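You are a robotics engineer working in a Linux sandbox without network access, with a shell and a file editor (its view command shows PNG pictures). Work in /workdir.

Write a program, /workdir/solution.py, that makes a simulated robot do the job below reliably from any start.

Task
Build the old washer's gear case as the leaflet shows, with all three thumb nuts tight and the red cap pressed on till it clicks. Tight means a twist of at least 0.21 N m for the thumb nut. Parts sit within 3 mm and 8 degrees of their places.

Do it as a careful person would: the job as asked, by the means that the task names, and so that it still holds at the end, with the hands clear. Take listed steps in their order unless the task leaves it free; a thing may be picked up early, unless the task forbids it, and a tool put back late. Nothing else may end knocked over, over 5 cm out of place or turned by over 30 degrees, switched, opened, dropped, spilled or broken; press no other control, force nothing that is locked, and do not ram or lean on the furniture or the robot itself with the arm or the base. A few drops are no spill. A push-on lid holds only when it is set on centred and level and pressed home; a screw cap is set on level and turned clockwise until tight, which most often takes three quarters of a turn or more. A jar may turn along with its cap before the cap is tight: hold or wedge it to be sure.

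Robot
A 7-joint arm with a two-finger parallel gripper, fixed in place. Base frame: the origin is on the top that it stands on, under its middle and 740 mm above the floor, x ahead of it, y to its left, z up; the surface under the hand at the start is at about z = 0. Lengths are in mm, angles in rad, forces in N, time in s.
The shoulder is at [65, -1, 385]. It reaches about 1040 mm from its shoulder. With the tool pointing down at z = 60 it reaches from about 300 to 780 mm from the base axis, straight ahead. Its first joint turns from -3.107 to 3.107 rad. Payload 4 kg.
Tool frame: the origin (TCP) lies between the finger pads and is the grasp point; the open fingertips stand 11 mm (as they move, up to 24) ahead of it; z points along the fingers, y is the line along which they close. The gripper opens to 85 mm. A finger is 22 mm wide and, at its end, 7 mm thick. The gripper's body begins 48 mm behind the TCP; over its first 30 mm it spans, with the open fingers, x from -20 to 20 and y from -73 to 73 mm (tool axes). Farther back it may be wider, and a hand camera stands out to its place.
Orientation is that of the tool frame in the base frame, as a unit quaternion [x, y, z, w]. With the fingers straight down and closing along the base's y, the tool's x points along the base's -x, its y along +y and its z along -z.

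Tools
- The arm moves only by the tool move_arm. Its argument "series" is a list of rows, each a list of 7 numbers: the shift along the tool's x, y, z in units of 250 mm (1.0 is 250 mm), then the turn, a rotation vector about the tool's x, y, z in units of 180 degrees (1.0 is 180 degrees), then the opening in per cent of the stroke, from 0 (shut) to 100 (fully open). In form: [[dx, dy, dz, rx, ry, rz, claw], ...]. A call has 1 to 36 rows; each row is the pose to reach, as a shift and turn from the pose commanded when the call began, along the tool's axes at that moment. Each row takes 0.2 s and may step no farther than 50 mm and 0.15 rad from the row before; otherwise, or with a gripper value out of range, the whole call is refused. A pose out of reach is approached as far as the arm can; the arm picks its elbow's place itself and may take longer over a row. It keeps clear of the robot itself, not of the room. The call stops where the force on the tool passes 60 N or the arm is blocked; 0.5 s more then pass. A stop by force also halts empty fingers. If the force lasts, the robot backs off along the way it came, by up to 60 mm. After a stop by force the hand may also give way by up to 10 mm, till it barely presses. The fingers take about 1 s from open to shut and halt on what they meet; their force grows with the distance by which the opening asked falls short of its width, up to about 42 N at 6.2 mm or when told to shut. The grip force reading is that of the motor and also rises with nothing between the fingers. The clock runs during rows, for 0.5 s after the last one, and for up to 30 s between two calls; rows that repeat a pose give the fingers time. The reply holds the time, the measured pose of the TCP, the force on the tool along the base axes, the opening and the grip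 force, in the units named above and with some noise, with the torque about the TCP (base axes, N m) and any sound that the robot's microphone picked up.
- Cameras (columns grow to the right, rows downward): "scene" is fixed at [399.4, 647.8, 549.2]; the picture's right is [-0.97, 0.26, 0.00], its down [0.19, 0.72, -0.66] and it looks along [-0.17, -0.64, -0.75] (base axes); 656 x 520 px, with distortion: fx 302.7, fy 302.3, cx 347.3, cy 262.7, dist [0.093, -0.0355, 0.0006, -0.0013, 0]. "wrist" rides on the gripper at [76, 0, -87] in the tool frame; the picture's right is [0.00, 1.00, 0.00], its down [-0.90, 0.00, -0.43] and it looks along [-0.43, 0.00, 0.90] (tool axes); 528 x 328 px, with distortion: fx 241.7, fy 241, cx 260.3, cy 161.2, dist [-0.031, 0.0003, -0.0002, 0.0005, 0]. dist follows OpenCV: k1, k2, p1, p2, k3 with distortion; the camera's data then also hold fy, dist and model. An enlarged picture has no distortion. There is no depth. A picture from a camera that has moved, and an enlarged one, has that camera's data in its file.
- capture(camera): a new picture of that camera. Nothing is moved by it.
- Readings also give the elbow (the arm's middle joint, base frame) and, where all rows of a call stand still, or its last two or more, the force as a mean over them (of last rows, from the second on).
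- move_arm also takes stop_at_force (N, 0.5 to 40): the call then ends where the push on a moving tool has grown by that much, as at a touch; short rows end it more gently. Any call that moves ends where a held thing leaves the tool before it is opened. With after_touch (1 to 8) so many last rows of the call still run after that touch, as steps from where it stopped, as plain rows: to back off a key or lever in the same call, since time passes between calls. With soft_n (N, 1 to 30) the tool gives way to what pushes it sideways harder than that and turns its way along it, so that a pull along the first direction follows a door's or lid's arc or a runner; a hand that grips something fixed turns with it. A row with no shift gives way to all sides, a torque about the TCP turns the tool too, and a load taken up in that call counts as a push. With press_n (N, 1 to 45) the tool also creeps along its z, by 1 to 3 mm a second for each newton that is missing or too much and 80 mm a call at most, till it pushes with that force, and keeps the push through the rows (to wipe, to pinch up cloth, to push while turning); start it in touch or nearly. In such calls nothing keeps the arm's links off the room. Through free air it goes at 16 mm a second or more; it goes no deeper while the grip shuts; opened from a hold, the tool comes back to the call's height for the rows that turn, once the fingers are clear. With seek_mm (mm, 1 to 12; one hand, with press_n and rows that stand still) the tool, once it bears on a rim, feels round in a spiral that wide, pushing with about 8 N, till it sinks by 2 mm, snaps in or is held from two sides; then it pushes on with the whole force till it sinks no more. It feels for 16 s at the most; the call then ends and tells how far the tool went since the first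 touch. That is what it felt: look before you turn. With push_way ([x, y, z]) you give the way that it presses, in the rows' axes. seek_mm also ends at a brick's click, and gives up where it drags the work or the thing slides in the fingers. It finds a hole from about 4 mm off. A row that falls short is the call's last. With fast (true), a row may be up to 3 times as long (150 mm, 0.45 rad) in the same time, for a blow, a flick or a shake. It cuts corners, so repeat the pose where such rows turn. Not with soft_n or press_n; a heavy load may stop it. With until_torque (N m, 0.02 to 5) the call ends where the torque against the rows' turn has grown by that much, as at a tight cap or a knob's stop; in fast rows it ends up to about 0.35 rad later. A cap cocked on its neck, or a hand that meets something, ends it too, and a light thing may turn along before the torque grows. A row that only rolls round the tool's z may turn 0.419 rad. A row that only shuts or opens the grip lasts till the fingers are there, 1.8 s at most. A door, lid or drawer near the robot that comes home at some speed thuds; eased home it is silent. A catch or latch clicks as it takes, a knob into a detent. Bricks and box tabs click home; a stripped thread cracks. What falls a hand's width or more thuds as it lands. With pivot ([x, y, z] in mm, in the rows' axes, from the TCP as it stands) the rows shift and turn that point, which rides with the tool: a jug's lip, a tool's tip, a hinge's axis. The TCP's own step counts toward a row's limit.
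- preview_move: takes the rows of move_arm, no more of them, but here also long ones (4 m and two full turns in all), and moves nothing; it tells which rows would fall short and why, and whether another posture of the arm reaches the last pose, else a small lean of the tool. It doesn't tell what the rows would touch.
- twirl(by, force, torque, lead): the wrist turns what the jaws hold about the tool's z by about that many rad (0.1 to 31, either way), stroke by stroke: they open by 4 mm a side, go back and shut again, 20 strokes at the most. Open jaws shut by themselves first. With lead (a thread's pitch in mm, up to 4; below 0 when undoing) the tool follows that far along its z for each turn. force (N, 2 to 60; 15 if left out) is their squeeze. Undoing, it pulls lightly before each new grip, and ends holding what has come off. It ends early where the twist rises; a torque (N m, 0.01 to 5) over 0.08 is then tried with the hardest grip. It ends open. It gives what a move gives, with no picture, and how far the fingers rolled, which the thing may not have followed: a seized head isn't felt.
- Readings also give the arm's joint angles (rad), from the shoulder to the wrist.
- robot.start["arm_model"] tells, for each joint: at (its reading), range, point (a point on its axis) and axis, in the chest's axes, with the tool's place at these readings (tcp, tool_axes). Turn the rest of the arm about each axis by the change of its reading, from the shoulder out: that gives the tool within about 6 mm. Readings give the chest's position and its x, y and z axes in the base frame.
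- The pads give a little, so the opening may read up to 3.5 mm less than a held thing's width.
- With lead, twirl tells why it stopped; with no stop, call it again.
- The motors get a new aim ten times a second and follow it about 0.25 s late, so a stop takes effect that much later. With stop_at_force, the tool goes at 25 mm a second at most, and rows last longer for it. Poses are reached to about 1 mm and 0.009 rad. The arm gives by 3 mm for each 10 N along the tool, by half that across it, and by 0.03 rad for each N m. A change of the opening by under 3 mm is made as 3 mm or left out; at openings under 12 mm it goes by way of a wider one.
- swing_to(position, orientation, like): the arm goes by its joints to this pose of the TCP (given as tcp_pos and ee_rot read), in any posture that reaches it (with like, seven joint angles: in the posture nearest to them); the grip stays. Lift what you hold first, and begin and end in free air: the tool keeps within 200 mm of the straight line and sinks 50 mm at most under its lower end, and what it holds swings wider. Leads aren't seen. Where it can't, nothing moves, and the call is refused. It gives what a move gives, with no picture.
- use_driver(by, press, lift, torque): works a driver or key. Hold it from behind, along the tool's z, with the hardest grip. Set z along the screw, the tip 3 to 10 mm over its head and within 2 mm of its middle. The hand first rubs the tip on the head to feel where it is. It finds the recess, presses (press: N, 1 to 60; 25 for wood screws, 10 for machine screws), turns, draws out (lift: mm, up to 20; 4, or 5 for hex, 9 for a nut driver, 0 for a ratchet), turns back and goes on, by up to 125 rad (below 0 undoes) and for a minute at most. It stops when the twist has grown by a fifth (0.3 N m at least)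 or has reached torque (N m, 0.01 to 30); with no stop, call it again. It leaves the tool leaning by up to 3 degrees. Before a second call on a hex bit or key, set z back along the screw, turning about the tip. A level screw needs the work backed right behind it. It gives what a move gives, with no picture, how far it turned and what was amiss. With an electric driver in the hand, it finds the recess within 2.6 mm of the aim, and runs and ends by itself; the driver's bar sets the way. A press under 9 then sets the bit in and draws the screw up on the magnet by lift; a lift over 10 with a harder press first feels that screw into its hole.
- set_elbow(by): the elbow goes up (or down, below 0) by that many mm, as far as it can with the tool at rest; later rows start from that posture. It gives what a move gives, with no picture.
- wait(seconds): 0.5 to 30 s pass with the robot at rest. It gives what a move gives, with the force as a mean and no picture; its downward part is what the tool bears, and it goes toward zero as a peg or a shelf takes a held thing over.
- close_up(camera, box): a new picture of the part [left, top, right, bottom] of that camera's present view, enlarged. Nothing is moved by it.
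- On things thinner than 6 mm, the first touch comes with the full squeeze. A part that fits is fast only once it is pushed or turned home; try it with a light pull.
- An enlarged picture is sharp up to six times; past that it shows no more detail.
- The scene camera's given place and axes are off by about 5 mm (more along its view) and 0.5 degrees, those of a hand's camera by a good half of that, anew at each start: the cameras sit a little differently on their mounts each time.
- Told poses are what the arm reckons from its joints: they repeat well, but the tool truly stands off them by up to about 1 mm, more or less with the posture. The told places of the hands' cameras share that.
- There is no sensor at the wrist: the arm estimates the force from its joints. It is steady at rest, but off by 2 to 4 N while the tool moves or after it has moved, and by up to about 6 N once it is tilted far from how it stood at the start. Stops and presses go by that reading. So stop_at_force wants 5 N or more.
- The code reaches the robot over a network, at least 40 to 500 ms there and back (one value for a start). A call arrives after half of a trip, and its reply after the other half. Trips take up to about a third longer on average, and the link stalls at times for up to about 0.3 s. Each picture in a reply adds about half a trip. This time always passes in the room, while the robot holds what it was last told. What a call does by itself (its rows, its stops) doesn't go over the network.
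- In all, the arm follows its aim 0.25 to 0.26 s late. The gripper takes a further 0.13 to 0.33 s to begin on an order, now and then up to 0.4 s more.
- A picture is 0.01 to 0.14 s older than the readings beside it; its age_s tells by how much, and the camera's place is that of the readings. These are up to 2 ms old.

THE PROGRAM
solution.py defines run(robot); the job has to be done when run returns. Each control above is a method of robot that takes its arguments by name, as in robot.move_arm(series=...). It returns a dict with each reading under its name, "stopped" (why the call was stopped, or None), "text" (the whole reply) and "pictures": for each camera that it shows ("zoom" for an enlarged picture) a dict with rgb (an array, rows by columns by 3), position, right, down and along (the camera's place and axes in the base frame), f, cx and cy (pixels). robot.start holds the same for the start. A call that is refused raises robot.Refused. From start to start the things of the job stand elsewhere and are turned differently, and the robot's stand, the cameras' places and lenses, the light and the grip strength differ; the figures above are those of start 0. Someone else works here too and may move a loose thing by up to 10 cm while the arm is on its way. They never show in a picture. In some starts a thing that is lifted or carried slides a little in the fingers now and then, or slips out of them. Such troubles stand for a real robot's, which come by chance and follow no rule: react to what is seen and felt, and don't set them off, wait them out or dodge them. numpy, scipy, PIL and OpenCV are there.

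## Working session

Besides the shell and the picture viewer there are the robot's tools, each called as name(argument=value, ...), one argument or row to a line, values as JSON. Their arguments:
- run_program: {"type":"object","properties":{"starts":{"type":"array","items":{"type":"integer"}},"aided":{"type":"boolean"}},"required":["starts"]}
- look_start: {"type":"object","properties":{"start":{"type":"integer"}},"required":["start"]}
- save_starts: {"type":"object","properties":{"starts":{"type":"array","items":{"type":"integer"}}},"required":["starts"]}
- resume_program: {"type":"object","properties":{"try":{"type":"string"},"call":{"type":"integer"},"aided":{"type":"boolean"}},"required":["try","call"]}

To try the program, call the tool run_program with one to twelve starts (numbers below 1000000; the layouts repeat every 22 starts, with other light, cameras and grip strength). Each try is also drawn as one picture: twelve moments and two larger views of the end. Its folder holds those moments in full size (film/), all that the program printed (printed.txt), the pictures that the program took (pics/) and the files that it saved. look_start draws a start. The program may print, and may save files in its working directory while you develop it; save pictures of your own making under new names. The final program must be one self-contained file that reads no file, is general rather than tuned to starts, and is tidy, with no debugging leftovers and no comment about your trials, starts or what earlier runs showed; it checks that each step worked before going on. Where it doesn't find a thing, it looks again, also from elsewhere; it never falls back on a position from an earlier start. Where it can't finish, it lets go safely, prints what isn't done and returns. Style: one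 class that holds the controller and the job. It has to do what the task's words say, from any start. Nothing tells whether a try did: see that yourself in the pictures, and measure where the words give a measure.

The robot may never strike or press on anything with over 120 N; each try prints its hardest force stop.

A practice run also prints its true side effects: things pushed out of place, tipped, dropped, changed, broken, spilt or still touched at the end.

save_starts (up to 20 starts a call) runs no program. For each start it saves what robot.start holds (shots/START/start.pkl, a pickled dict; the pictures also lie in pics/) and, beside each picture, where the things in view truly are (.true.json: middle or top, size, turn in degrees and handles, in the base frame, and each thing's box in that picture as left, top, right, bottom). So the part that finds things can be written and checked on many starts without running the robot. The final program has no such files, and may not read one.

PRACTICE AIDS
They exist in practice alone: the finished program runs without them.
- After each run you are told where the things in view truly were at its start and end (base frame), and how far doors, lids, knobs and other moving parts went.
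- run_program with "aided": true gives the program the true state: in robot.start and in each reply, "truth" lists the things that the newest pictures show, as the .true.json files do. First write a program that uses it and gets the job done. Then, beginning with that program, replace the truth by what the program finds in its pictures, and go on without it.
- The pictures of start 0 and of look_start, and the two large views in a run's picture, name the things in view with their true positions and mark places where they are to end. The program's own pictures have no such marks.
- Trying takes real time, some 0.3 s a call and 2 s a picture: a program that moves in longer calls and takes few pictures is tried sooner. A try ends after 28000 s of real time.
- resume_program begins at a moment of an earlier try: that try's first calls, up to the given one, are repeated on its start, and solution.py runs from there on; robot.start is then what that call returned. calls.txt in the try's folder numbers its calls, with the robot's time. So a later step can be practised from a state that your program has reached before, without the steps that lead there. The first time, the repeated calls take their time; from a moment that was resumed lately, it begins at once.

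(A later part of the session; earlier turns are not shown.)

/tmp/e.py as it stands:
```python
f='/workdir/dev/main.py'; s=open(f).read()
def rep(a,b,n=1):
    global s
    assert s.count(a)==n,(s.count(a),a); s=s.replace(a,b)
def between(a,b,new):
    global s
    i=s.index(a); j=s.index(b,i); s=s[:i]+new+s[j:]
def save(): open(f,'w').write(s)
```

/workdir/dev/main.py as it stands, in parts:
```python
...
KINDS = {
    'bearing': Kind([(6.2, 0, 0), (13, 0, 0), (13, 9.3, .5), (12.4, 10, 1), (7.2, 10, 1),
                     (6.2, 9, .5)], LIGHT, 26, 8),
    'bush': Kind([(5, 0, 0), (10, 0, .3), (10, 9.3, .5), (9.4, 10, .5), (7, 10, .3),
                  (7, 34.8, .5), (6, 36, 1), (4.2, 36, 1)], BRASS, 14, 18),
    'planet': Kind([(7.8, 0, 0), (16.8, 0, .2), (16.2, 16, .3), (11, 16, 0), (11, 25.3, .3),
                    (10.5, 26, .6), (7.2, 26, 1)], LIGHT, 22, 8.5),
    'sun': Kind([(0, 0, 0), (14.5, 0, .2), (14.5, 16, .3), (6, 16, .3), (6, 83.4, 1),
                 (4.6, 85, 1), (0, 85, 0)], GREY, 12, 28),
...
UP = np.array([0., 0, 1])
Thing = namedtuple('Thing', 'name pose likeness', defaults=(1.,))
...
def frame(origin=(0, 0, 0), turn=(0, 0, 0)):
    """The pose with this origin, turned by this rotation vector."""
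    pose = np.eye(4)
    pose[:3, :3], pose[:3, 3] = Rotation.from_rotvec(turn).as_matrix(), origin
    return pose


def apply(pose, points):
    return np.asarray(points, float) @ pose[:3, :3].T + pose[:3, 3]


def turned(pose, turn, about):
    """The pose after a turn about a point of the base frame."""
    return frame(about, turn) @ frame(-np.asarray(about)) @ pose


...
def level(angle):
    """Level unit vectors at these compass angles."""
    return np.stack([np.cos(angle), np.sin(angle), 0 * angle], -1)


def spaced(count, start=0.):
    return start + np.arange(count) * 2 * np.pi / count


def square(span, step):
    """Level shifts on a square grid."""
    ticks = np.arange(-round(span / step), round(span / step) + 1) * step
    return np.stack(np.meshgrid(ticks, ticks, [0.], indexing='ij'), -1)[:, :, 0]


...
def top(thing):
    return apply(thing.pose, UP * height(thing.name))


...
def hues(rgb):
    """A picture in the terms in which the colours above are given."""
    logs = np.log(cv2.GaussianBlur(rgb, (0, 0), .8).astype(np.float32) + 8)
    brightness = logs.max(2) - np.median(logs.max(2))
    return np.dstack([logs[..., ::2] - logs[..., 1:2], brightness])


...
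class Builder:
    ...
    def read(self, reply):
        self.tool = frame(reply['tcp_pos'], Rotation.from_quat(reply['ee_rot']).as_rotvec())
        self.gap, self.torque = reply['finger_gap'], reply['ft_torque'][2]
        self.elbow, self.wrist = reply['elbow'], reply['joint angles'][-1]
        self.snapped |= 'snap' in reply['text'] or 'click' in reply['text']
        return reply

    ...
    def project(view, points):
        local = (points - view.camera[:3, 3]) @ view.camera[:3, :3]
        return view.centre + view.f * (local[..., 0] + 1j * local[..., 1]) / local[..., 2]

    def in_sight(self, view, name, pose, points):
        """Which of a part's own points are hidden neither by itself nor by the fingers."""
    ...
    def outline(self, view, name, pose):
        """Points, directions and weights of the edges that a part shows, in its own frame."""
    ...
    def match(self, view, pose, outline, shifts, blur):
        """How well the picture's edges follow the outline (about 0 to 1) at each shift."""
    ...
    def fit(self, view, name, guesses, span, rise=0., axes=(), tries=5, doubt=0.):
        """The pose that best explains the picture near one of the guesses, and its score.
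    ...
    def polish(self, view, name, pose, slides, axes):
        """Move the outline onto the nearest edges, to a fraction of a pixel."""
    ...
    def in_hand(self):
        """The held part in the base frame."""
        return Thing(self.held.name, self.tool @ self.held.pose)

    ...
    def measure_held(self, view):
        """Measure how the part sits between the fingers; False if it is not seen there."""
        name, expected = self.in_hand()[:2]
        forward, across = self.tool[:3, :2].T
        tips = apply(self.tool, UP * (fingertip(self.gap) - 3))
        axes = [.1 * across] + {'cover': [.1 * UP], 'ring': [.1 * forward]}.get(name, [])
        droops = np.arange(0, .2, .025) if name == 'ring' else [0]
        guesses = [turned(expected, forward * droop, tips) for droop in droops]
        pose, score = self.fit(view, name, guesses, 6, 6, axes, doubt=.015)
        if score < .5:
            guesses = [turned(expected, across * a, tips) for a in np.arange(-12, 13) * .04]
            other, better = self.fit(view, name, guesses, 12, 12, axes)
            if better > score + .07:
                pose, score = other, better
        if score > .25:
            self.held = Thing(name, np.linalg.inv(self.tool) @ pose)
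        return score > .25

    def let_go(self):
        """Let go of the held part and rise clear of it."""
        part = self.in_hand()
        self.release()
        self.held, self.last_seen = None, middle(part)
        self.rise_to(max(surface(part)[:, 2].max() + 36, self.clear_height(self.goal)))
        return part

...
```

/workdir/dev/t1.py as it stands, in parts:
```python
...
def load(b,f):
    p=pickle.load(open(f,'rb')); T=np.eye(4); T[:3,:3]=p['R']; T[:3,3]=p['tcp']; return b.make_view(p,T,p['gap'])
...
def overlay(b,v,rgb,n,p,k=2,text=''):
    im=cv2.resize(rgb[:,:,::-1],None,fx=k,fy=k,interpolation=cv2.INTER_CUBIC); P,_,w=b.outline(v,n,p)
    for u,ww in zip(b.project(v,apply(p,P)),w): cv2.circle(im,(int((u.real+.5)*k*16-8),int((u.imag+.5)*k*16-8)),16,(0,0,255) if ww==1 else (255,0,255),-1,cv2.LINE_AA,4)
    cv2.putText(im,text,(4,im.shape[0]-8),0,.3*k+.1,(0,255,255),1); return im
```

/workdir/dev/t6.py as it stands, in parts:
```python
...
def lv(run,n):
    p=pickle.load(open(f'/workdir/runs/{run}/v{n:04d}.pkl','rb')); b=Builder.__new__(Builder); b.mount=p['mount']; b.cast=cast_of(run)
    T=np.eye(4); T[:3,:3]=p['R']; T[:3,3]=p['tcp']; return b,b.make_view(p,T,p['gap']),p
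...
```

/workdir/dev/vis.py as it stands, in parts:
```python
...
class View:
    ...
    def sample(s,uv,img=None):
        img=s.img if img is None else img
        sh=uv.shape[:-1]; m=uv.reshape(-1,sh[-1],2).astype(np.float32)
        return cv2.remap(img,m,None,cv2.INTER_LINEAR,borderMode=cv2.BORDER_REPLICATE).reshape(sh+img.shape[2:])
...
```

```bash
cd /workdir; python - <<'E'
import cv2,numpy as np
L=[('8800',222,0),('8807',212,0),('8800',224,0),('8807',292,0),('8800',229,0),('8807',297,0)]
ims=[cv2.resize(cv2.imread(f'runs/027_start{s}/o{n:04d}_{k}.jpg'),None,fx=.85,fy=.85,interpolation=cv2.INTER_AREA) for s,n,k in L]
cv2.imwrite('/tmp/a.png',np.vstack([np.hstack(ims[k:k+2]) for k in (0,2,4)]))
E
```

```text
(no output)
```

View /tmp/a.png

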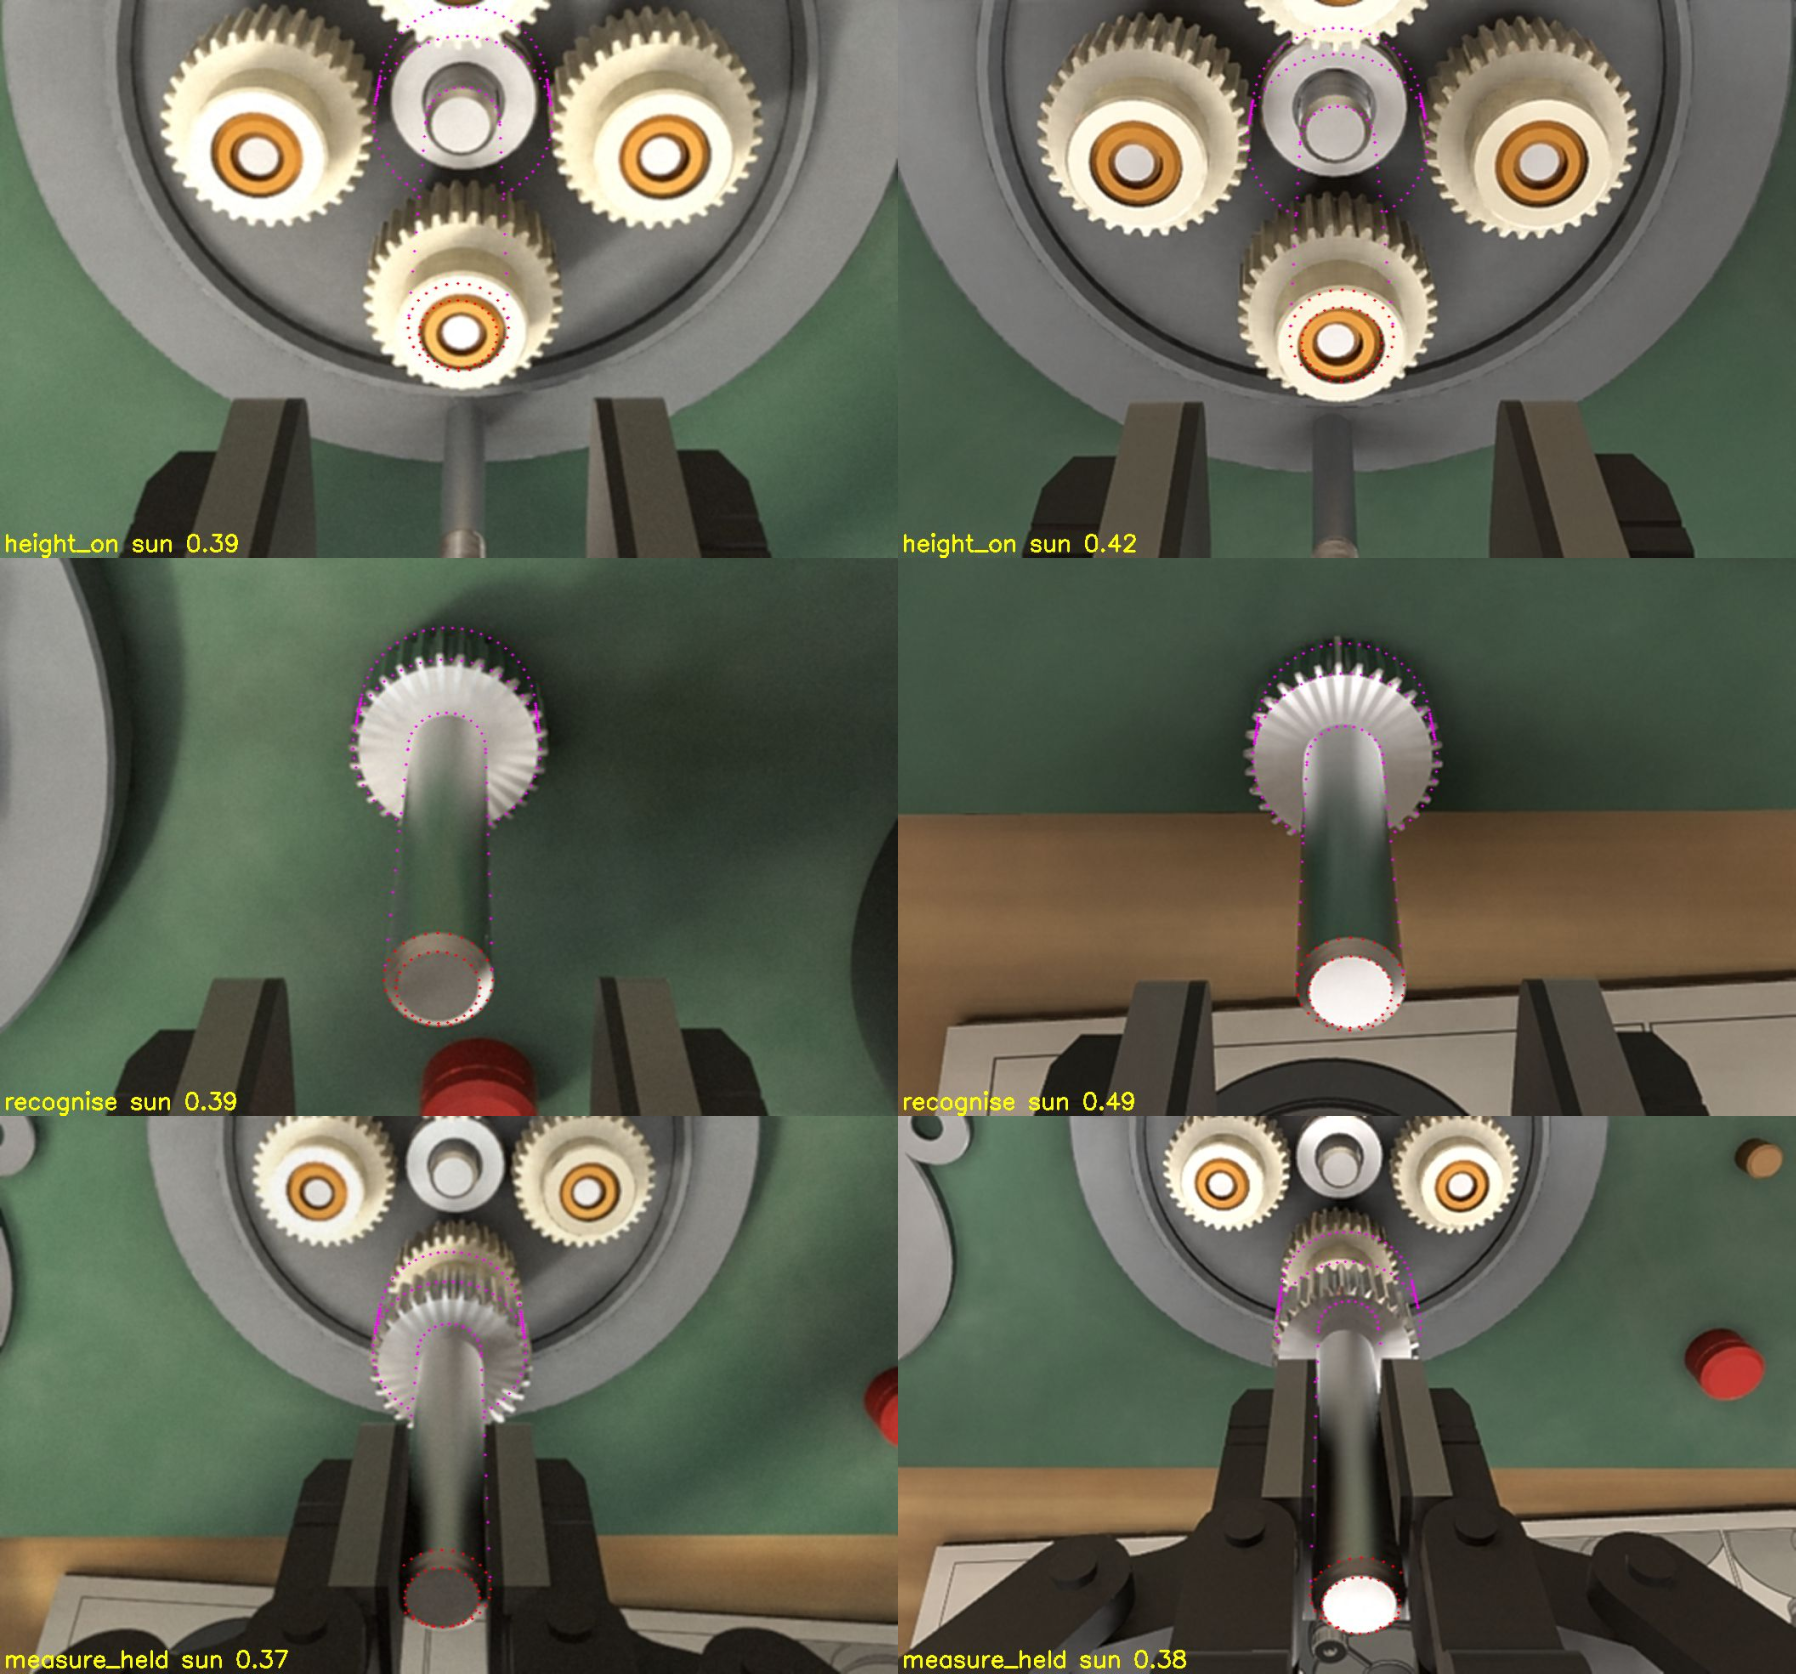

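```bash
cd /workdir; awk '/^#223 /,/^#231 /' runs/027_start8800/log.txt | cut -c1-200; awk '/^#286 /,/^#299 /' runs/027_start8807/log.txt | cut -c1-200; cat dev/t1.py | head -30
```

```text
#223 t=325 r=1 move_arm[7] travel<locate  p=[486.2, 339.5, 128.5] F=[-0.8, 0.0, -0.1] T=[0.03, -0.11, -0.02] gap=30.7 gf=0.1 j7=0.76 
#224 t=325 close_up look<locate {'box': [177, 113, 335, 211]}
   fit recognise sun [485.07, 340.47, 9.09] axis [0.0, 0.0] head 0.0 score 0.39 tint [0.75, 0.04] d=[-1.0, 0.8, 1.4]
  -> locate sun 486,340,8 0.56 => sun 485,344,8 0.39
#225 t=329 r=2 move_arm[3] travel<pick  p=[484.9, 339.8, 131.1] F=[0.3, -0.6, 0.4] T=[0.13, 0.03, 0.01] gap=22.1 gf=0.0 j7=0.80 
#226 t=332 r=2 move_arm[9] pick<_build {'stop_at_force': 10} p=[485.5, 339.7, 89.9] F=[0.3, 0.0, 2.4] T=[0.08, 0.06, 0.13] gap=22.1 gf=0.1 j7=0.80 
#227 t=333 r=6 move_arm[1] grip<pick  p=[485.1, 339.5, 89.9] F=[0.0, 0.7, 2.5] T=[-0.09, 0.07, 0.09] gap=12.0 gf=34.8 j7=0.80 
  -> pick None
#228 t=335 r=5 move_arm[8] travel<sight  p=[351.1, 328.3, 176.3] F=[1.3, 0.3, -1.3] T=[0.01, 0.15, 0.09] gap=12.0 gf=34.8 j7=0.58 
#229 t=335 close_up look<sight {'box': [143, 108, 368, 249]}
   fit measure_held sun [350.49, 329.37, 93.9] axis [0.001, -0.005] head -0.2 score 0.37 tint [0.9, 0.87] d=[-0.5, 0.5, -0.7]
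   fit measure_held sun [350.55, 332.71, 95.0] axis [0.001, -0.034] head -0.2 score 0.37 tint [0.9, 0.9] d=[-0.4, 31.6, -6.4]
   fit sight post tip [350.68, 345.45, 36.68] axis [0.0, 0.0] head 0.0 score 0.84 tint [1.0, 1.0] d=[-0.2, 0.3, 0.0]
  -> sight None
#230 t=337 r=2 move_arm[1] to<_scan  p=[350.9, 345.2, 176.1] F=[0.4, -1.6, 0.1] T=[0.25, -0.09, 0.12] gap=12.0 gf=34.9 j7=0.56 
#231 t=339 r=2 move_arm[9] to<_scan  p=[350.9, 344.7, 135.4] F=[1.3, 0.2, 0.7] T=[0.0, 0.2, 0.16] gap=12.0 gf=34.9 j7=0.53 
#286 t=418 r=3 move_arm[7] travel<set_down  p=[253.1, 226.2, 138.6] F=[-1.1, -1.2, -0.4] T=[0.25, -0.29, 0.04] gap=12.0 gf=36.7 j7=0.60 
#287 t=422 r=5 move_arm[11] set_down<_build {'stop_at_force': 8} p=[253.5, 226.7, 88.4] F=[-1.9, -1.5, 0.3] T=[0.15, -0.24, 0.03] gap=12.0 gf=36.9 j7=0.57 stopped in row 11: the force on the tool chan
#288 t=422 r=3 move_arm[1] release<let_go  p=[253.5, 226.8, 88.5] F=[-1.7, -1.3, -0.9] T=[0.18, -0.3, 0.03] gap=12.0 gf=36.3 j7=0.57 
#289 t=424 r=2 move_arm[1] grip<release  p=[253.6, 226.8, 88.6] F=[-1.6, -1.3, 0.3] T=[0.17, -0.29, 0.05] gap=18.0 gf=0.0 j7=0.57 
#290 t=425 r=1 move_arm[1] let_go<set_down  p=[253.4, 227.2, 130.2] F=[0.2, 0.8, -0.3] T=[-0.17, -0.2, 0.08] gap=18.0 gf=0.1 j7=0.58 
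#291 t=426 r=1 move_arm[3] travel<locate  p=[254.7, 227.2, 129.9] F=[1.0, -0.5, -0.1] T=[0.09, -0.1, 0.05] gap=30.0 gf=0.1 j7=0.59 
#292 t=426 close_up look<locate {'box': [183, 108, 345, 209]}
   fit recognise sun [254.22, 225.08, 6.41] axis [-0.001, 0.004] head -0.2 score 0.49 tint [0.83, 0.36] d=[-0.1, -2.6, -2.3]
  -> locate sun 254,228,9 1.00 => sun 254,233,9 0.37
#293 t=430 r=3 move_arm[3] travel<pick  p=[254.2, 228.6, 131.8] F=[-0.3, -0.7, 0.7] T=[0.11, -0.22, 0.07] gap=21.9 gf=0.0 j7=0.64 
#294 t=434 r=2 move_arm[12] pick<_build {'stop_at_force': 10} p=[254.0, 228.2, 72.9] F=[0.5, 0.5, 1.0] T=[-0.09, 0.01, 0.24] gap=21.9 gf=0.1 j7=0.63 
#295 t=435 r=4 move_arm[1] grip<pick  p=[253.9, 228.1, 73.0] F=[0.5, 0.6, 0.9] T=[-0.05, 0.02, 0.24] gap=12.0 gf=36.8 j7=0.63 
  -> pick None
#296 t=437 r=4 move_arm[8] travel<sight  p=[350.4, 330.1, 159.0] F=[0.1, -1.7, -0.6] T=[0.25, 0.01, 0.06] gap=12.0 gf=36.8 j7=0.60 
#297 t=437 close_up look<sight {'box': [124, 106, 409, 283]}
   fit measure_held sun [351.25, 332.94, 97.31] axis [-0.001, 0.013] head 0.2 score 0.38 tint [0.88, 0.8] d=[0.8, 3.0, 2.9]
   fit measure_held sun [351.41, 307.45, 90.44] axis [-0.003, 0.2] head 0.2 score 0.50 tint [0.98, 0.93] d=[0.8, -2.6, -8.8]
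   fit sight post tip [350.28, 344.61, 36.48] axis [0.0, 0.0] head 0.0 score 0.74 tint [1.0, 1.0] d=[0.0, 0.1, 0.0]
  -> sight None
#298 t=439 r=2 move_arm[2] to<_scan  p=[349.6, 353.7, 161.9] F=[1.0, -0.2, -0.8] T=[-0.18, 0.1, 0.07] gap=12.0 gf=36.7 j7=0.72 
#299 t=442 r=2 move_arm[8] to<_scan  p=[349.0, 352.8, 124.4] F=[0.1, 0.2, -2.1] T=[0.03, -0.01, 0.22] gap=12.0 gf=36.9 j7=0.71 
import sys,time,pickle; sys.path.insert(0,'/workdir/dev')
from main import *
TR={'bearing':[(478,472),(528,472)],'bush':[(485+55*k,415) for k in range(4)],'planet':[(29+62*k,465) for k in range(4)],'sun':[(485,340)],'ring':[(615,298)],'cover':[(160,315)],'nut':[(585+50*k,472) for k in range(3)],'seal':[(25,270)],'pulley':[(28,345)],'cap':[(490,265)],'base':[(350,345)]}
cals=pickle.load(open('/workdir/dev/cals.pk','rb'))
def load(b,f):
    p=pickle.load(open(f,'rb')); T=np.eye(4); T[:3,:3]=p['R']; T[:3,3]=p['tcp']; return b.make_view(p,T,p['gap'])
if __name__=='__main__':
  b=Builder.__new__(Builder); b.mount=np.eye(4); good={n:[] for n in TR}; bad={n:[] for n in TR}; t0=time.time()
  for s in cals:
    for k,x in enumerate((110,350,590)):
        v=load(b,f'/workdir/runs/010_start{s}/sv{k}.pkl')
        for n in TR:
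            for sc,p in b.candidates(v,n,np.array([x,380,8.]),170,6 if radius(n)<20 else 2):
                d=min(np.linalg.norm(p[:2,3]-q) for q in TR[n]); (good if d<6 else bad if d>radius(n)+8 else {n:[]})[n].append((round(float(sc*(1+np.subtract(*b.tint(v,n,p)))/2),2),round(float(sc),2),*np.round(b.tint(v,n,p),2).tolist(),*p[:2,3].round().astype(int).tolist()))
  print(time.time()-t0)
  for n in TR: print(n,len(good[n]),len(TR[n])*12,sorted(good[n])[:3],'med',np.median([g[0] for g in good[n]]),'\n     BAD',sorted(bad[n])[::-1][:3])
def overlay(b,v,rgb,n,p,k=2,text=''):
    im=cv2.resize(rgb[:,:,::-1],None,fx=k,fy=k,interpolation=cv2.INTER_CUBIC); P,_,w=b.outline(v,n,p)
    for u,ww in zip(b.project(v,apply(p,P)),w): cv2.circle(im,(int((u.real+.5)*k*16-8),int((u.imag+.5)*k*16-8)),16,(0,0,255) if ww==1 else (255,0,255),-1,cv2.LINE_AA,4)
    cv2.putText(im,text,(4,im.shape[0]-8),0,.3*k+.1,(0,255,255),1); return im
```

```bash
cd /workdir; python - <<'E'
import cv2,numpy as np,pickle
def crop(s,n,x,y,w=130,h=110):
    im=pickle.load(open(f'runs/027_start{s}/v{n:04d}.pkl','rb'))['rgb'][:,:,::-1]
    return cv2.resize(im[y:y+h,x:x+w],None,fx=4.5,fy=4.5,interpolation=cv2.INTER_CUBIC)
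ims=[crop('8807',292,197,45,130,130),crop('8800',229,197,55,130,130),crop('8807',219,197,55,130,130),crop('8802',247,197,55,130,130),crop('8804',226,197,55,130,130),crop('8808',216,197,55,130,130)]
cv2.imwrite('/tmp/a.png',np.vstack([np.hstack(ims[k:k+3]) for k in (0,3)]))
E
```

```text
(no output)
```

View /tmp/a.png

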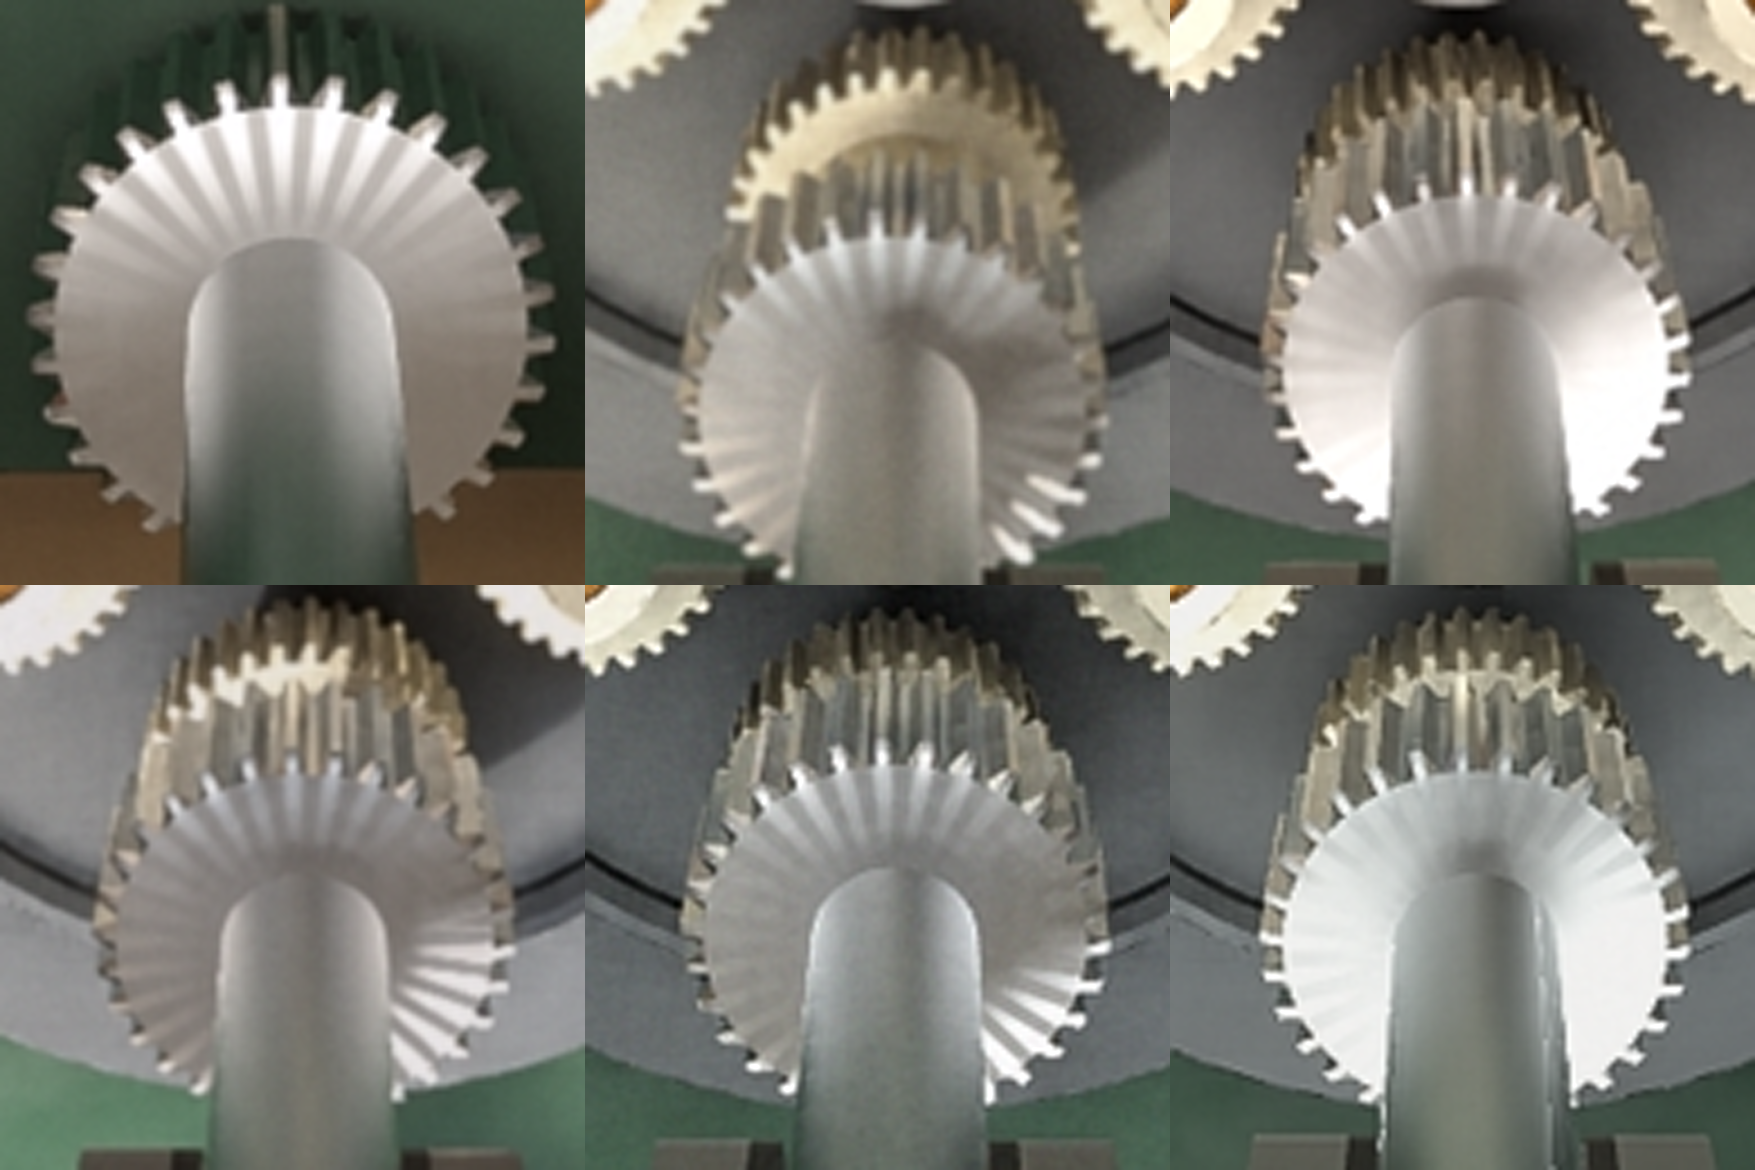

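```bash
cd /workdir; cat > dev/t19.py <<'E'
import sys; sys.path.insert(0,'/workdir/dev')
from t6 import *
np.set_printoptions(precision=2,suppress=True,linewidth=220)
def entries(runs,who,name):
    for d in sorted(sum([glob.glob(f'/workdir/runs/{r}_start*') for r in runs],[])):
        run=d.split('/')[-1]; last=None
        try: L=open(d+'/log.txt').read().split('\n')
        except: continue
        for l in L:
            if l.startswith('#'): n=int(l.split()[0][1:])
            m=re.match(r'   fit (\w+) ([a-z ]+) \[(.*?)\] axis \[(.*?)\].*score ([0-9.-]*).*d=\[(.*)\]',l)
            if m and m[1]==who and m[2]==name and n!=last:
                last=n; yield run,n,np.array(eval(m[3])),np.array(eval(m[4])),float(m[5]),np.array(eval(m[6]))
if __name__=='__main__':
  for name,z in (('sun',16),('sun',15),('planet',16)):
    rs=np.arange(13,17.6,.2); acc=[]; seen=set()
    for run,n,pos,ax,sc,d in entries(['025','027'],'recognise',name):
        if run in seen: continue
        seen.add(run)
        b,v,p=lv(run,n); pose=frame(pos); ray=top(Thing(name,pose))-v.camera[:3,3]; pose=frame(ray*(8-pos[2])/ray[2])@pose
        row=[]
        for r in rs:
            a=spaced(120); P=r*level(a)+UP*z; ok=b.in_sight(v,name,pose,P+UP*1.2)
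            o=P[ok],level(a+np.pi/2)[ok],np.ones(ok.sum())
            row.append(b.match(v,pose,o,square(1.2,.15).reshape(-1,3),1).max())
        acc.append(row)
    print(name,z,len(acc)); print(rs); print(np.mean(acc,0))
E
python dev/t19.py
```

```text
sun 16 22
[13.  13.2 13.4 13.6 13.8 14.  14.2 14.4 14.6 14.8 15.  15.2 15.4 15.6 15.8 16.  16.2 16.4 16.6 16.8 17.  17.2 17.4 17.6]
[0.   0.03 0.06 0.11 0.21 0.24 0.13 0.05 0.07 0.08 0.07 0.05 0.04 0.09 0.09 0.07 0.05 0.05 0.04 0.04 0.05 0.05 0.05 0.05]
sun 15 22
[13.  13.2 13.4 13.6 13.8 14.  14.2 14.4 14.6 14.8 15.  15.2 15.4 15.6 15.8 16.  16.2 16.4 16.6 16.8 17.  17.2 17.4 17.6]
[-0.    0.02  0.04  0.09  0.17  0.24  0.19  0.05  0.06  0.08  0.07  0.06  0.04  0.07  0.1   0.08  0.06  0.05  0.05  0.05  0.05  0.06  0.07  0.08]
planet 16 22
[13.  13.2 13.4 13.6 13.8 14.  14.2 14.4 14.6 14.8 15.  15.2 15.4 15.6 15.8 16.  16.2 16.4 16.6 16.8 17.  17.2 17.4 17.6]
[0.18 0.16 0.14 0.13 0.14 0.14 0.14 0.14 0.13 0.13 0.13 0.15 0.2  0.14 0.11 0.14 0.13 0.12 0.1  0.08 0.18 0.2  0.16 0.13]
```

```bash
cd /workdir; python - <<'E'
exec(open('/tmp/e.py').read())
rep("""(14.5, 0, .2), (14.5, 16, .3), (6, 16, .3), (6, 83.4, 1),""","""(14.7, 0, .1), (13.95, 16, .6), (6, 16, .3), (6, 83.4, 1),""")
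rep("""        if score < .5:
            guesses = [turned(expected, across * a, tips) for a in np.arange(-12, 13) * .04]
""","""        if name == 'sun':
            pose = self.swung(view, pose, across)
        elif score < .5:
            guesses = [turned(expected, across * a, tips) for a in np.arange(-12, 13) * .04]
""")
rep("""    def let_go(self):
""",'''    def swung(self, view, pose, axis):
        """The sun, swung about its tip onto its gear's rim, which the teeth hide from `fit`."""
        (r, z, _), angles = KINDS['sun'].section[2], spaced(90)
        rim = r * level(angles) + UP * z, level(angles + np.pi / 2), np.ones(len(angles))
        sideways = np.outer(np.arange(-1, 1.1, .2), axis)
        swings = [turned(pose, axis * a, top(Thing('sun', pose))) for a in np.arange(-.5, .5, .003)]
        pose = max(swings, key=lambda swing: self.match(view, swing, rim, sideways, 1).max())
        return self.polish(view, 'sun', pose, [UP], .1 * pose[:3, :2].T)

    def let_go(self):
''')
save()
E
cat > dev/t20.py <<'E'
import sys; sys.path.insert(0,'/workdir/dev')
from t19 import *
from multiprocessing import Pool
def job(e):
    run,n,pos,ax,sc,d=e
    b,v,p=lv(run,n); b.tool=v.tool; b.gap=v.gap; b.held=Thing(*p['held']); exp=b.in_hand().pose
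    t0=time.time(); ok=b.measure_held(v); pose=b.in_hand().pose
    a=spaced(90); rim=13.95*level(a)+UP*16,level(a+np.pi/2),np.ones(90)
    g=b.match(v,pose,rim,np.zeros((1,3)),1)[0]; s=b.match(v,pose,b.outline(v,'sun',pose),np.zeros((1,3)),1)[0]
    im=overlay(b,v,p['rgb'],'sun',pose,2,'')[90:650,370:690]; cv2.putText(im,f'{run[9:]} {n} {g:.2f}',(4,16),0,.6,(0,255,255),2)
    return f'{run[9:]} {n} old ax {ax[1]:.3f} sc {sc:.2f} | {ok} new-old {pose[:3,3]-pos} ax {np.round(pose[:2,2],3).tolist()} rim {g:.2f} sc {s:.2f} {time.time()-t0:.1f}s',im,g
if __name__=='__main__':
    E=list(entries(['027'],'measure_held','sun'))
    if sys.argv[1]=='scan':
        keep=[]
        for e in E:
            L=open(f'/workdir/runs/{e[0]}/log.txt').read(); i=L.index(f'#{e[1]} '); j=L.index('\n#',i)
            if '_scan' in L[j:j+80] and 'to<' in L[j:j+80]:
                k=L.index('SCAN',j); sc=L[k:L.index('|',k)].split(); good=[float(x.split('/')[0]) for x in sc[3:] if float(x.split('/')[1])<-1.7]
                flat=max(float(x.split('/')[1]) for x in sc[3:])
                keep.append((e,f'depth {sc[1]} pass {good} flat {flat}'))
        out=Pool(4).map(job,[k[0] for k in keep])
        for o,k in zip(out,keep): print(o[0],k[1])
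    else:
        out=Pool(4).map(job,E); out.sort(key=lambda o:o[2]); print(len(out),np.percentile([o[2] for o in out],[0,5,10,25,50,75])); out=out[:18]
        for o in out: print(o[0])
    ims=[o[1] for o in out][:18]
    while len(ims)%6: ims.append(ims[0]*0)
    cv2.imwrite('/tmp/a.png',np.vstack([np.hstack(ims[k:k+6]) for k in range(0,len(ims),6)]))
E
nproc; python dev/t20.py scan
```

```text
2
8800 229 old ax -0.005 sc 0.37 | True new-old [ 0.35 -3.96 -0.79] ax [-0.003, 0.034] rim 0.10 sc 0.43 0.7s depth 28 pass [3.0] flat 0.4
8800 308 old ax -0.004 sc 0.35 | True new-old [ 0.48 40.53 10.42] ax [-0.012, -0.48] rim 0.07 sc 0.07 0.4s depth 45 pass [0.4, 2.3] flat 5.3
8801 280 old ax -0.000 sc 0.47 | True new-old [0.07 1.02 0.5 ] ax [0.002, -0.007] rim 0.18 sc 0.54 0.6s depth 28 pass [-1.2] flat 1.7
8801 358 old ax -0.007 sc 0.48 | True new-old [-0.22  3.36  0.85] ax [0.0, -0.036] rim 0.09 sc 0.56 0.4s depth 45 pass [-2.9] flat 0.7
8802 247 old ax -0.008 sc 0.37 | True new-old [-0.35 26.32  4.75] ax [0.004, -0.316] rim 0.04 sc 0.10 0.2s depth 28 pass [-1.0, -0.9, -0.0] flat 1.4
8802 326 old ax 0.015 sc 0.37 | True new-old [0.33 9.81 2.6 ] ax [-0.008, -0.065] rim 0.06 sc 0.32 0.2s depth 45 pass [-0.5, 0.6, 1.0, 2.2] flat 1.7
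8803 223 old ax -0.003 sc 0.37 | True new-old [-0.2  21.53  4.01] ax [0.005, -0.233] rim 0.08 sc 0.21 0.6s depth 28 pass [-1.2] flat 0.6
8803 301 old ax 0.015 sc 0.38 | True new-old [ 0.39 26.87  4.28] ax [-0.005, -0.292] rim 0.15 sc 0.12 0.4s depth 45 pass [-0.9, -0.9, -0.2, 0.6] flat 0.9
8804 226 old ax -0.011 sc 0.37 | True new-old [ 0.32 10.84  2.65] ax [-0.001, -0.114] rim 0.11 sc 0.31 0.2s depth 28 pass [-0.6, -0.3, 0.0] flat 0.7
8804 304 old ax 0.003 sc 0.44 | True new-old [-0.02 38.7   9.29] ax [0.002, -0.449] rim 0.10 sc 0.08 0.4s depth 45 pass [2.8] flat 2.3
8806 209 old ax -0.012 sc 0.43 | True new-old [0.22 1.   0.75] ax [-0.003, -0.016] rim 0.23 sc 0.49 0.4s depth 28 pass [-1.8, -1.5] flat 0.3
8806 287 old ax -0.002 sc 0.46 | True new-old [-0.03  6.38  1.96] ax [0.002, -0.054] rim 0.08 sc 0.39 0.2s depth 45 pass [2.9] flat 2.6
8807 219 old ax -0.001 sc 0.45 | True new-old [0.1  1.2  0.67] ax [0.001, -0.008] rim 0.17 sc 0.51 0.2s depth 28 pass [] flat 1.1
8807 297 old ax 0.013 sc 0.38 | True new-old [-0.14 33.8   6.16] ax [0.001, -0.39] rim 0.03 sc 0.08 0.5s depth 45 pass [] flat 4.0
8808 216 old ax -0.010 sc 0.40 | True new-old [0.01 1.01 1.08] ax [0.002, -0.011] rim 0.23 sc 0.50 0.5s depth 28 pass [-1.8, -0.9, -0.4] flat 0.2
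8808 294 old ax 0.030 sc 0.41 | True new-old [ 0.39 38.53  8.22] ax [-0.004, -0.421] rim 0.07 sc 0.07 0.5s depth 45 pass [2.9] flat 2.6
8810 241 old ax -0.002 sc 0.41 | True new-old [-0.16 23.66  4.19] ax [0.003, -0.272] rim 0.13 sc 0.16 0.5s depth 28 pass [-2.0, -1.7, -0.4, 0.6, 1.0] flat 1.3
8810 319 old ax 0.006 sc 0.42 | True new-old [ 0.11 22.85  3.31] ax [-0.004, -0.25] rim 0.16 sc 0.17 0.4s depth 45 pass [0.2, 0.5, 0.8, 2.3, 2.7] flat 1.5
8812 202 old ax -0.001 sc 0.39 | True new-old [0.47 0.74 0.76] ax [-0.004, -0.002] rim 0.23 sc 0.50 0.3s depth 28 pass [-1.4, -0.7, 0.2] flat 0.5
8812 281 old ax 0.002 sc 0.27 | True new-old [0.45 3.18 0.98] ax [-0.006, -0.024] rim 0.11 sc 0.39 0.2s depth 45 pass [-3.0, -2.6] flat 0.0
8814 215 old ax -0.006 sc 0.39 | True new-old [-0.42 21.    2.54] ax [0.006, -0.26] rim 0.10 sc 0.14 0.3s depth 28 pass [1.6, 1.7, 2.5] flat 1.7
8814 293 old ax -0.005 sc 0.26 | True new-old [ 0.23 13.45  1.15] ax [-0.003, -0.155] rim 0.19 sc 0.25 0.2s depth 45 pass [-2.9] flat 0.5
```

```bash
cd /workdir; cat > dev/t21.py <<'E'
import sys; sys.path.insert(0,'/workdir/dev')
from t19 import *
import os
if os.path.exists('/tmp/sunfits.pk'): F=pickle.load(open('/tmp/sunfits.pk','rb'))
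else:
    F=[]
    for e in entries(['027'],'measure_held','sun'):
        L=open(f'/workdir/runs/{e[0]}/log.txt').read(); i=L.index(f'#{e[1]} '); j=L.index('\n#',i)
        if 'to<_scan' in L[j:j+80]:
            k=L.index('SCAN',j); sc=L[k:L.index('|',k)].split(); good=[float(x.split('/')[0]) for x in sc[3:] if float(x.split('/')[1])<-1.7]
            b,v,p=lv(e[0],e[1]); exp=v.tool@p['held'][1]
            pose,s=b.fit(v,'sun',[exp],6,6,[.1*v.tool[:3,1]],doubt=.015)
            F.append((e,pose,sc[1],good))
    pickle.dump(F,open('/tmp/sunfits.pk','wb'))
A=np.arange(-.5,.5,.003); ang=spaced(280)
for e,pose,depth,good in F:
    b,v,p=lv(e[0],e[1]); axis=v.tool[:3,1]; I=np.ascontiguousarray(v.hues[...,2])
    sw=[turned(pose,axis*a,top(Thing('sun',pose))) for a in A]; side=np.outer(np.arange(-1,1.1,.25),axis)
    def ring(r,z=16): return np.array([sample(I,b.project(v,apply(s,r*level(ang)+UP*z)+side[:,None])) for s in sw])
    inner,outer,mid=ring(13.5),ring(14.5),ring(14.8)
    d=(inner-outer).clip(-.15,.15)
    s1=d.mean(2); s2=abs(((inner-mid).clip(-.3,.3)*np.exp(28j*ang)).mean(2))
    s3=(abs(d)-abs((ring(12.5)-inner).clip(-.15,.15))).mean(2)
    row=f'{e[0][9:]} {depth} want {-np.mean(good) if good else 9:5.1f} '
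    for s in (s1,s2,s3,s1+s2,s1+s2+s3):
        m=s.max(1); k=m.argmax(); far=m[abs(A-A[k])>.025].max()
        row+=f'| {(sw[k][:3,3]-e[2])[1]:6.1f} {m[k]:.3f} {far/m[k]:.2f} '
    print(row)
E
python dev/t21.py
```

```text
8800 28 want  -3.0 |   -3.8 0.095 0.50 |    1.1 0.026 0.95 |   -4.0 0.084 0.28 |   -3.3 0.114 0.54 |   -3.8 0.192 0.38 
8800 45 want  -1.3 |   -5.3 0.047 0.98 |   -0.4 0.021 0.96 |   -7.3 0.033 0.64 |   -5.8 0.057 0.94 |   -5.3 0.074 0.79 
8801 28 want   1.2 |    1.6 0.117 0.63 |    1.3 0.037 0.82 |    1.1 0.087 0.19 |    2.1 0.129 0.85 |    1.1 0.203 0.52 
8801 45 want   2.9 |    4.0 0.095 0.74 |    4.5 0.029 0.88 |    3.2 0.063 0.38 |    4.8 0.110 0.82 |    3.2 0.156 0.80 
8802 28 want   0.6 |    1.6 0.042 0.98 |    0.8 0.029 0.95 |    1.1 0.061 0.32 |    2.1 0.063 0.85 |    2.1 0.100 0.88 
8802 45 want  -0.8 |   17.0 0.039 0.90 |    4.6 0.026 0.97 |   -1.0 0.034 0.76 |   16.5 0.050 0.99 |    1.0 0.075 0.70 
8803 28 want   1.2 |    1.5 0.104 0.75 |  -12.8 0.022 0.99 |    0.7 0.074 0.30 |    1.5 0.123 0.69 |    1.0 0.193 0.50 
8803 45 want   0.3 |    1.0 0.095 0.55 |    0.5 0.023 0.98 |   -0.5 0.049 0.48 |    1.3 0.107 0.67 |    0.7 0.143 0.58 
8804 28 want   0.3 |    1.4 0.075 0.82 |   35.8 0.033 0.95 |    0.9 0.073 0.34 |    1.6 0.104 0.70 |    1.1 0.162 0.58 
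8804 45 want  -2.8 |   -1.6 0.050 0.93 |   -0.8 0.032 0.88 |   -3.6 0.022 0.98 |   -0.8 0.073 0.80 |   -1.6 0.077 0.86 
8806 28 want   1.6 |    1.1 0.123 0.60 |   37.2 0.031 0.97 |    1.1 0.091 0.24 |    0.8 0.129 0.80 |    1.1 0.220 0.49 
8806 45 want  -2.9 |   -4.1 0.082 0.57 |   -4.3 0.035 0.75 |   -4.6 0.042 0.46 |   -3.0 0.101 0.75 |   -4.6 0.130 0.61 
8807 28 want   9.0 |    1.5 0.112 0.67 |    2.6 0.029 0.97 |    1.3 0.079 0.28 |    2.0 0.124 0.68 |    1.3 0.195 0.50 
8807 45 want   9.0 |    1.4 0.061 0.81 |   -8.3 0.033 0.74 |   -8.8 0.043 0.59 |   -7.0 0.074 0.98 |    1.4 0.077 0.93 
8808 28 want   1.0 |    1.6 0.112 0.65 |   36.6 0.028 0.99 |    1.1 0.091 0.26 |    1.6 0.121 0.66 |    1.1 0.206 0.47 
8808 45 want  -2.9 |   -2.9 0.070 0.78 |   36.4 0.029 0.83 |   -4.7 0.037 0.64 |   -2.9 0.079 0.86 |   -1.7 0.094 0.98 
8810 28 want   0.5 |    1.3 0.095 0.83 |   35.6 0.029 0.99 |    0.8 0.075 0.30 |    1.8 0.110 0.81 |    0.8 0.184 0.58 
8810 45 want  -1.3 |    1.8 0.076 0.91 |    1.3 0.028 0.86 |   -0.0 0.039 0.64 |    1.5 0.103 0.74 |    0.3 0.125 0.76 
8812 28 want   0.6 |    0.8 0.117 0.58 |   36.3 0.028 0.82 |    0.8 0.098 0.20 |    1.3 0.123 0.61 |    0.8 0.217 0.45 
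8812 45 want   2.8 |    3.3 0.102 0.78 |    7.4 0.026 0.87 |    3.0 0.071 0.31 |    3.0 0.112 0.84 |    3.0 0.182 0.59 
8814 28 want  -1.9 |   -1.1 0.078 0.75 |   -0.6 0.035 0.94 |   -1.6 0.070 0.32 |   -0.9 0.106 0.62 |   -1.4 0.161 0.56 
8814 45 want   2.9 |   13.7 0.076 1.00 |    8.1 0.029 0.94 |    3.8 0.048 0.53 |    5.3 0.098 0.93 |    4.1 0.128 0.88 
```

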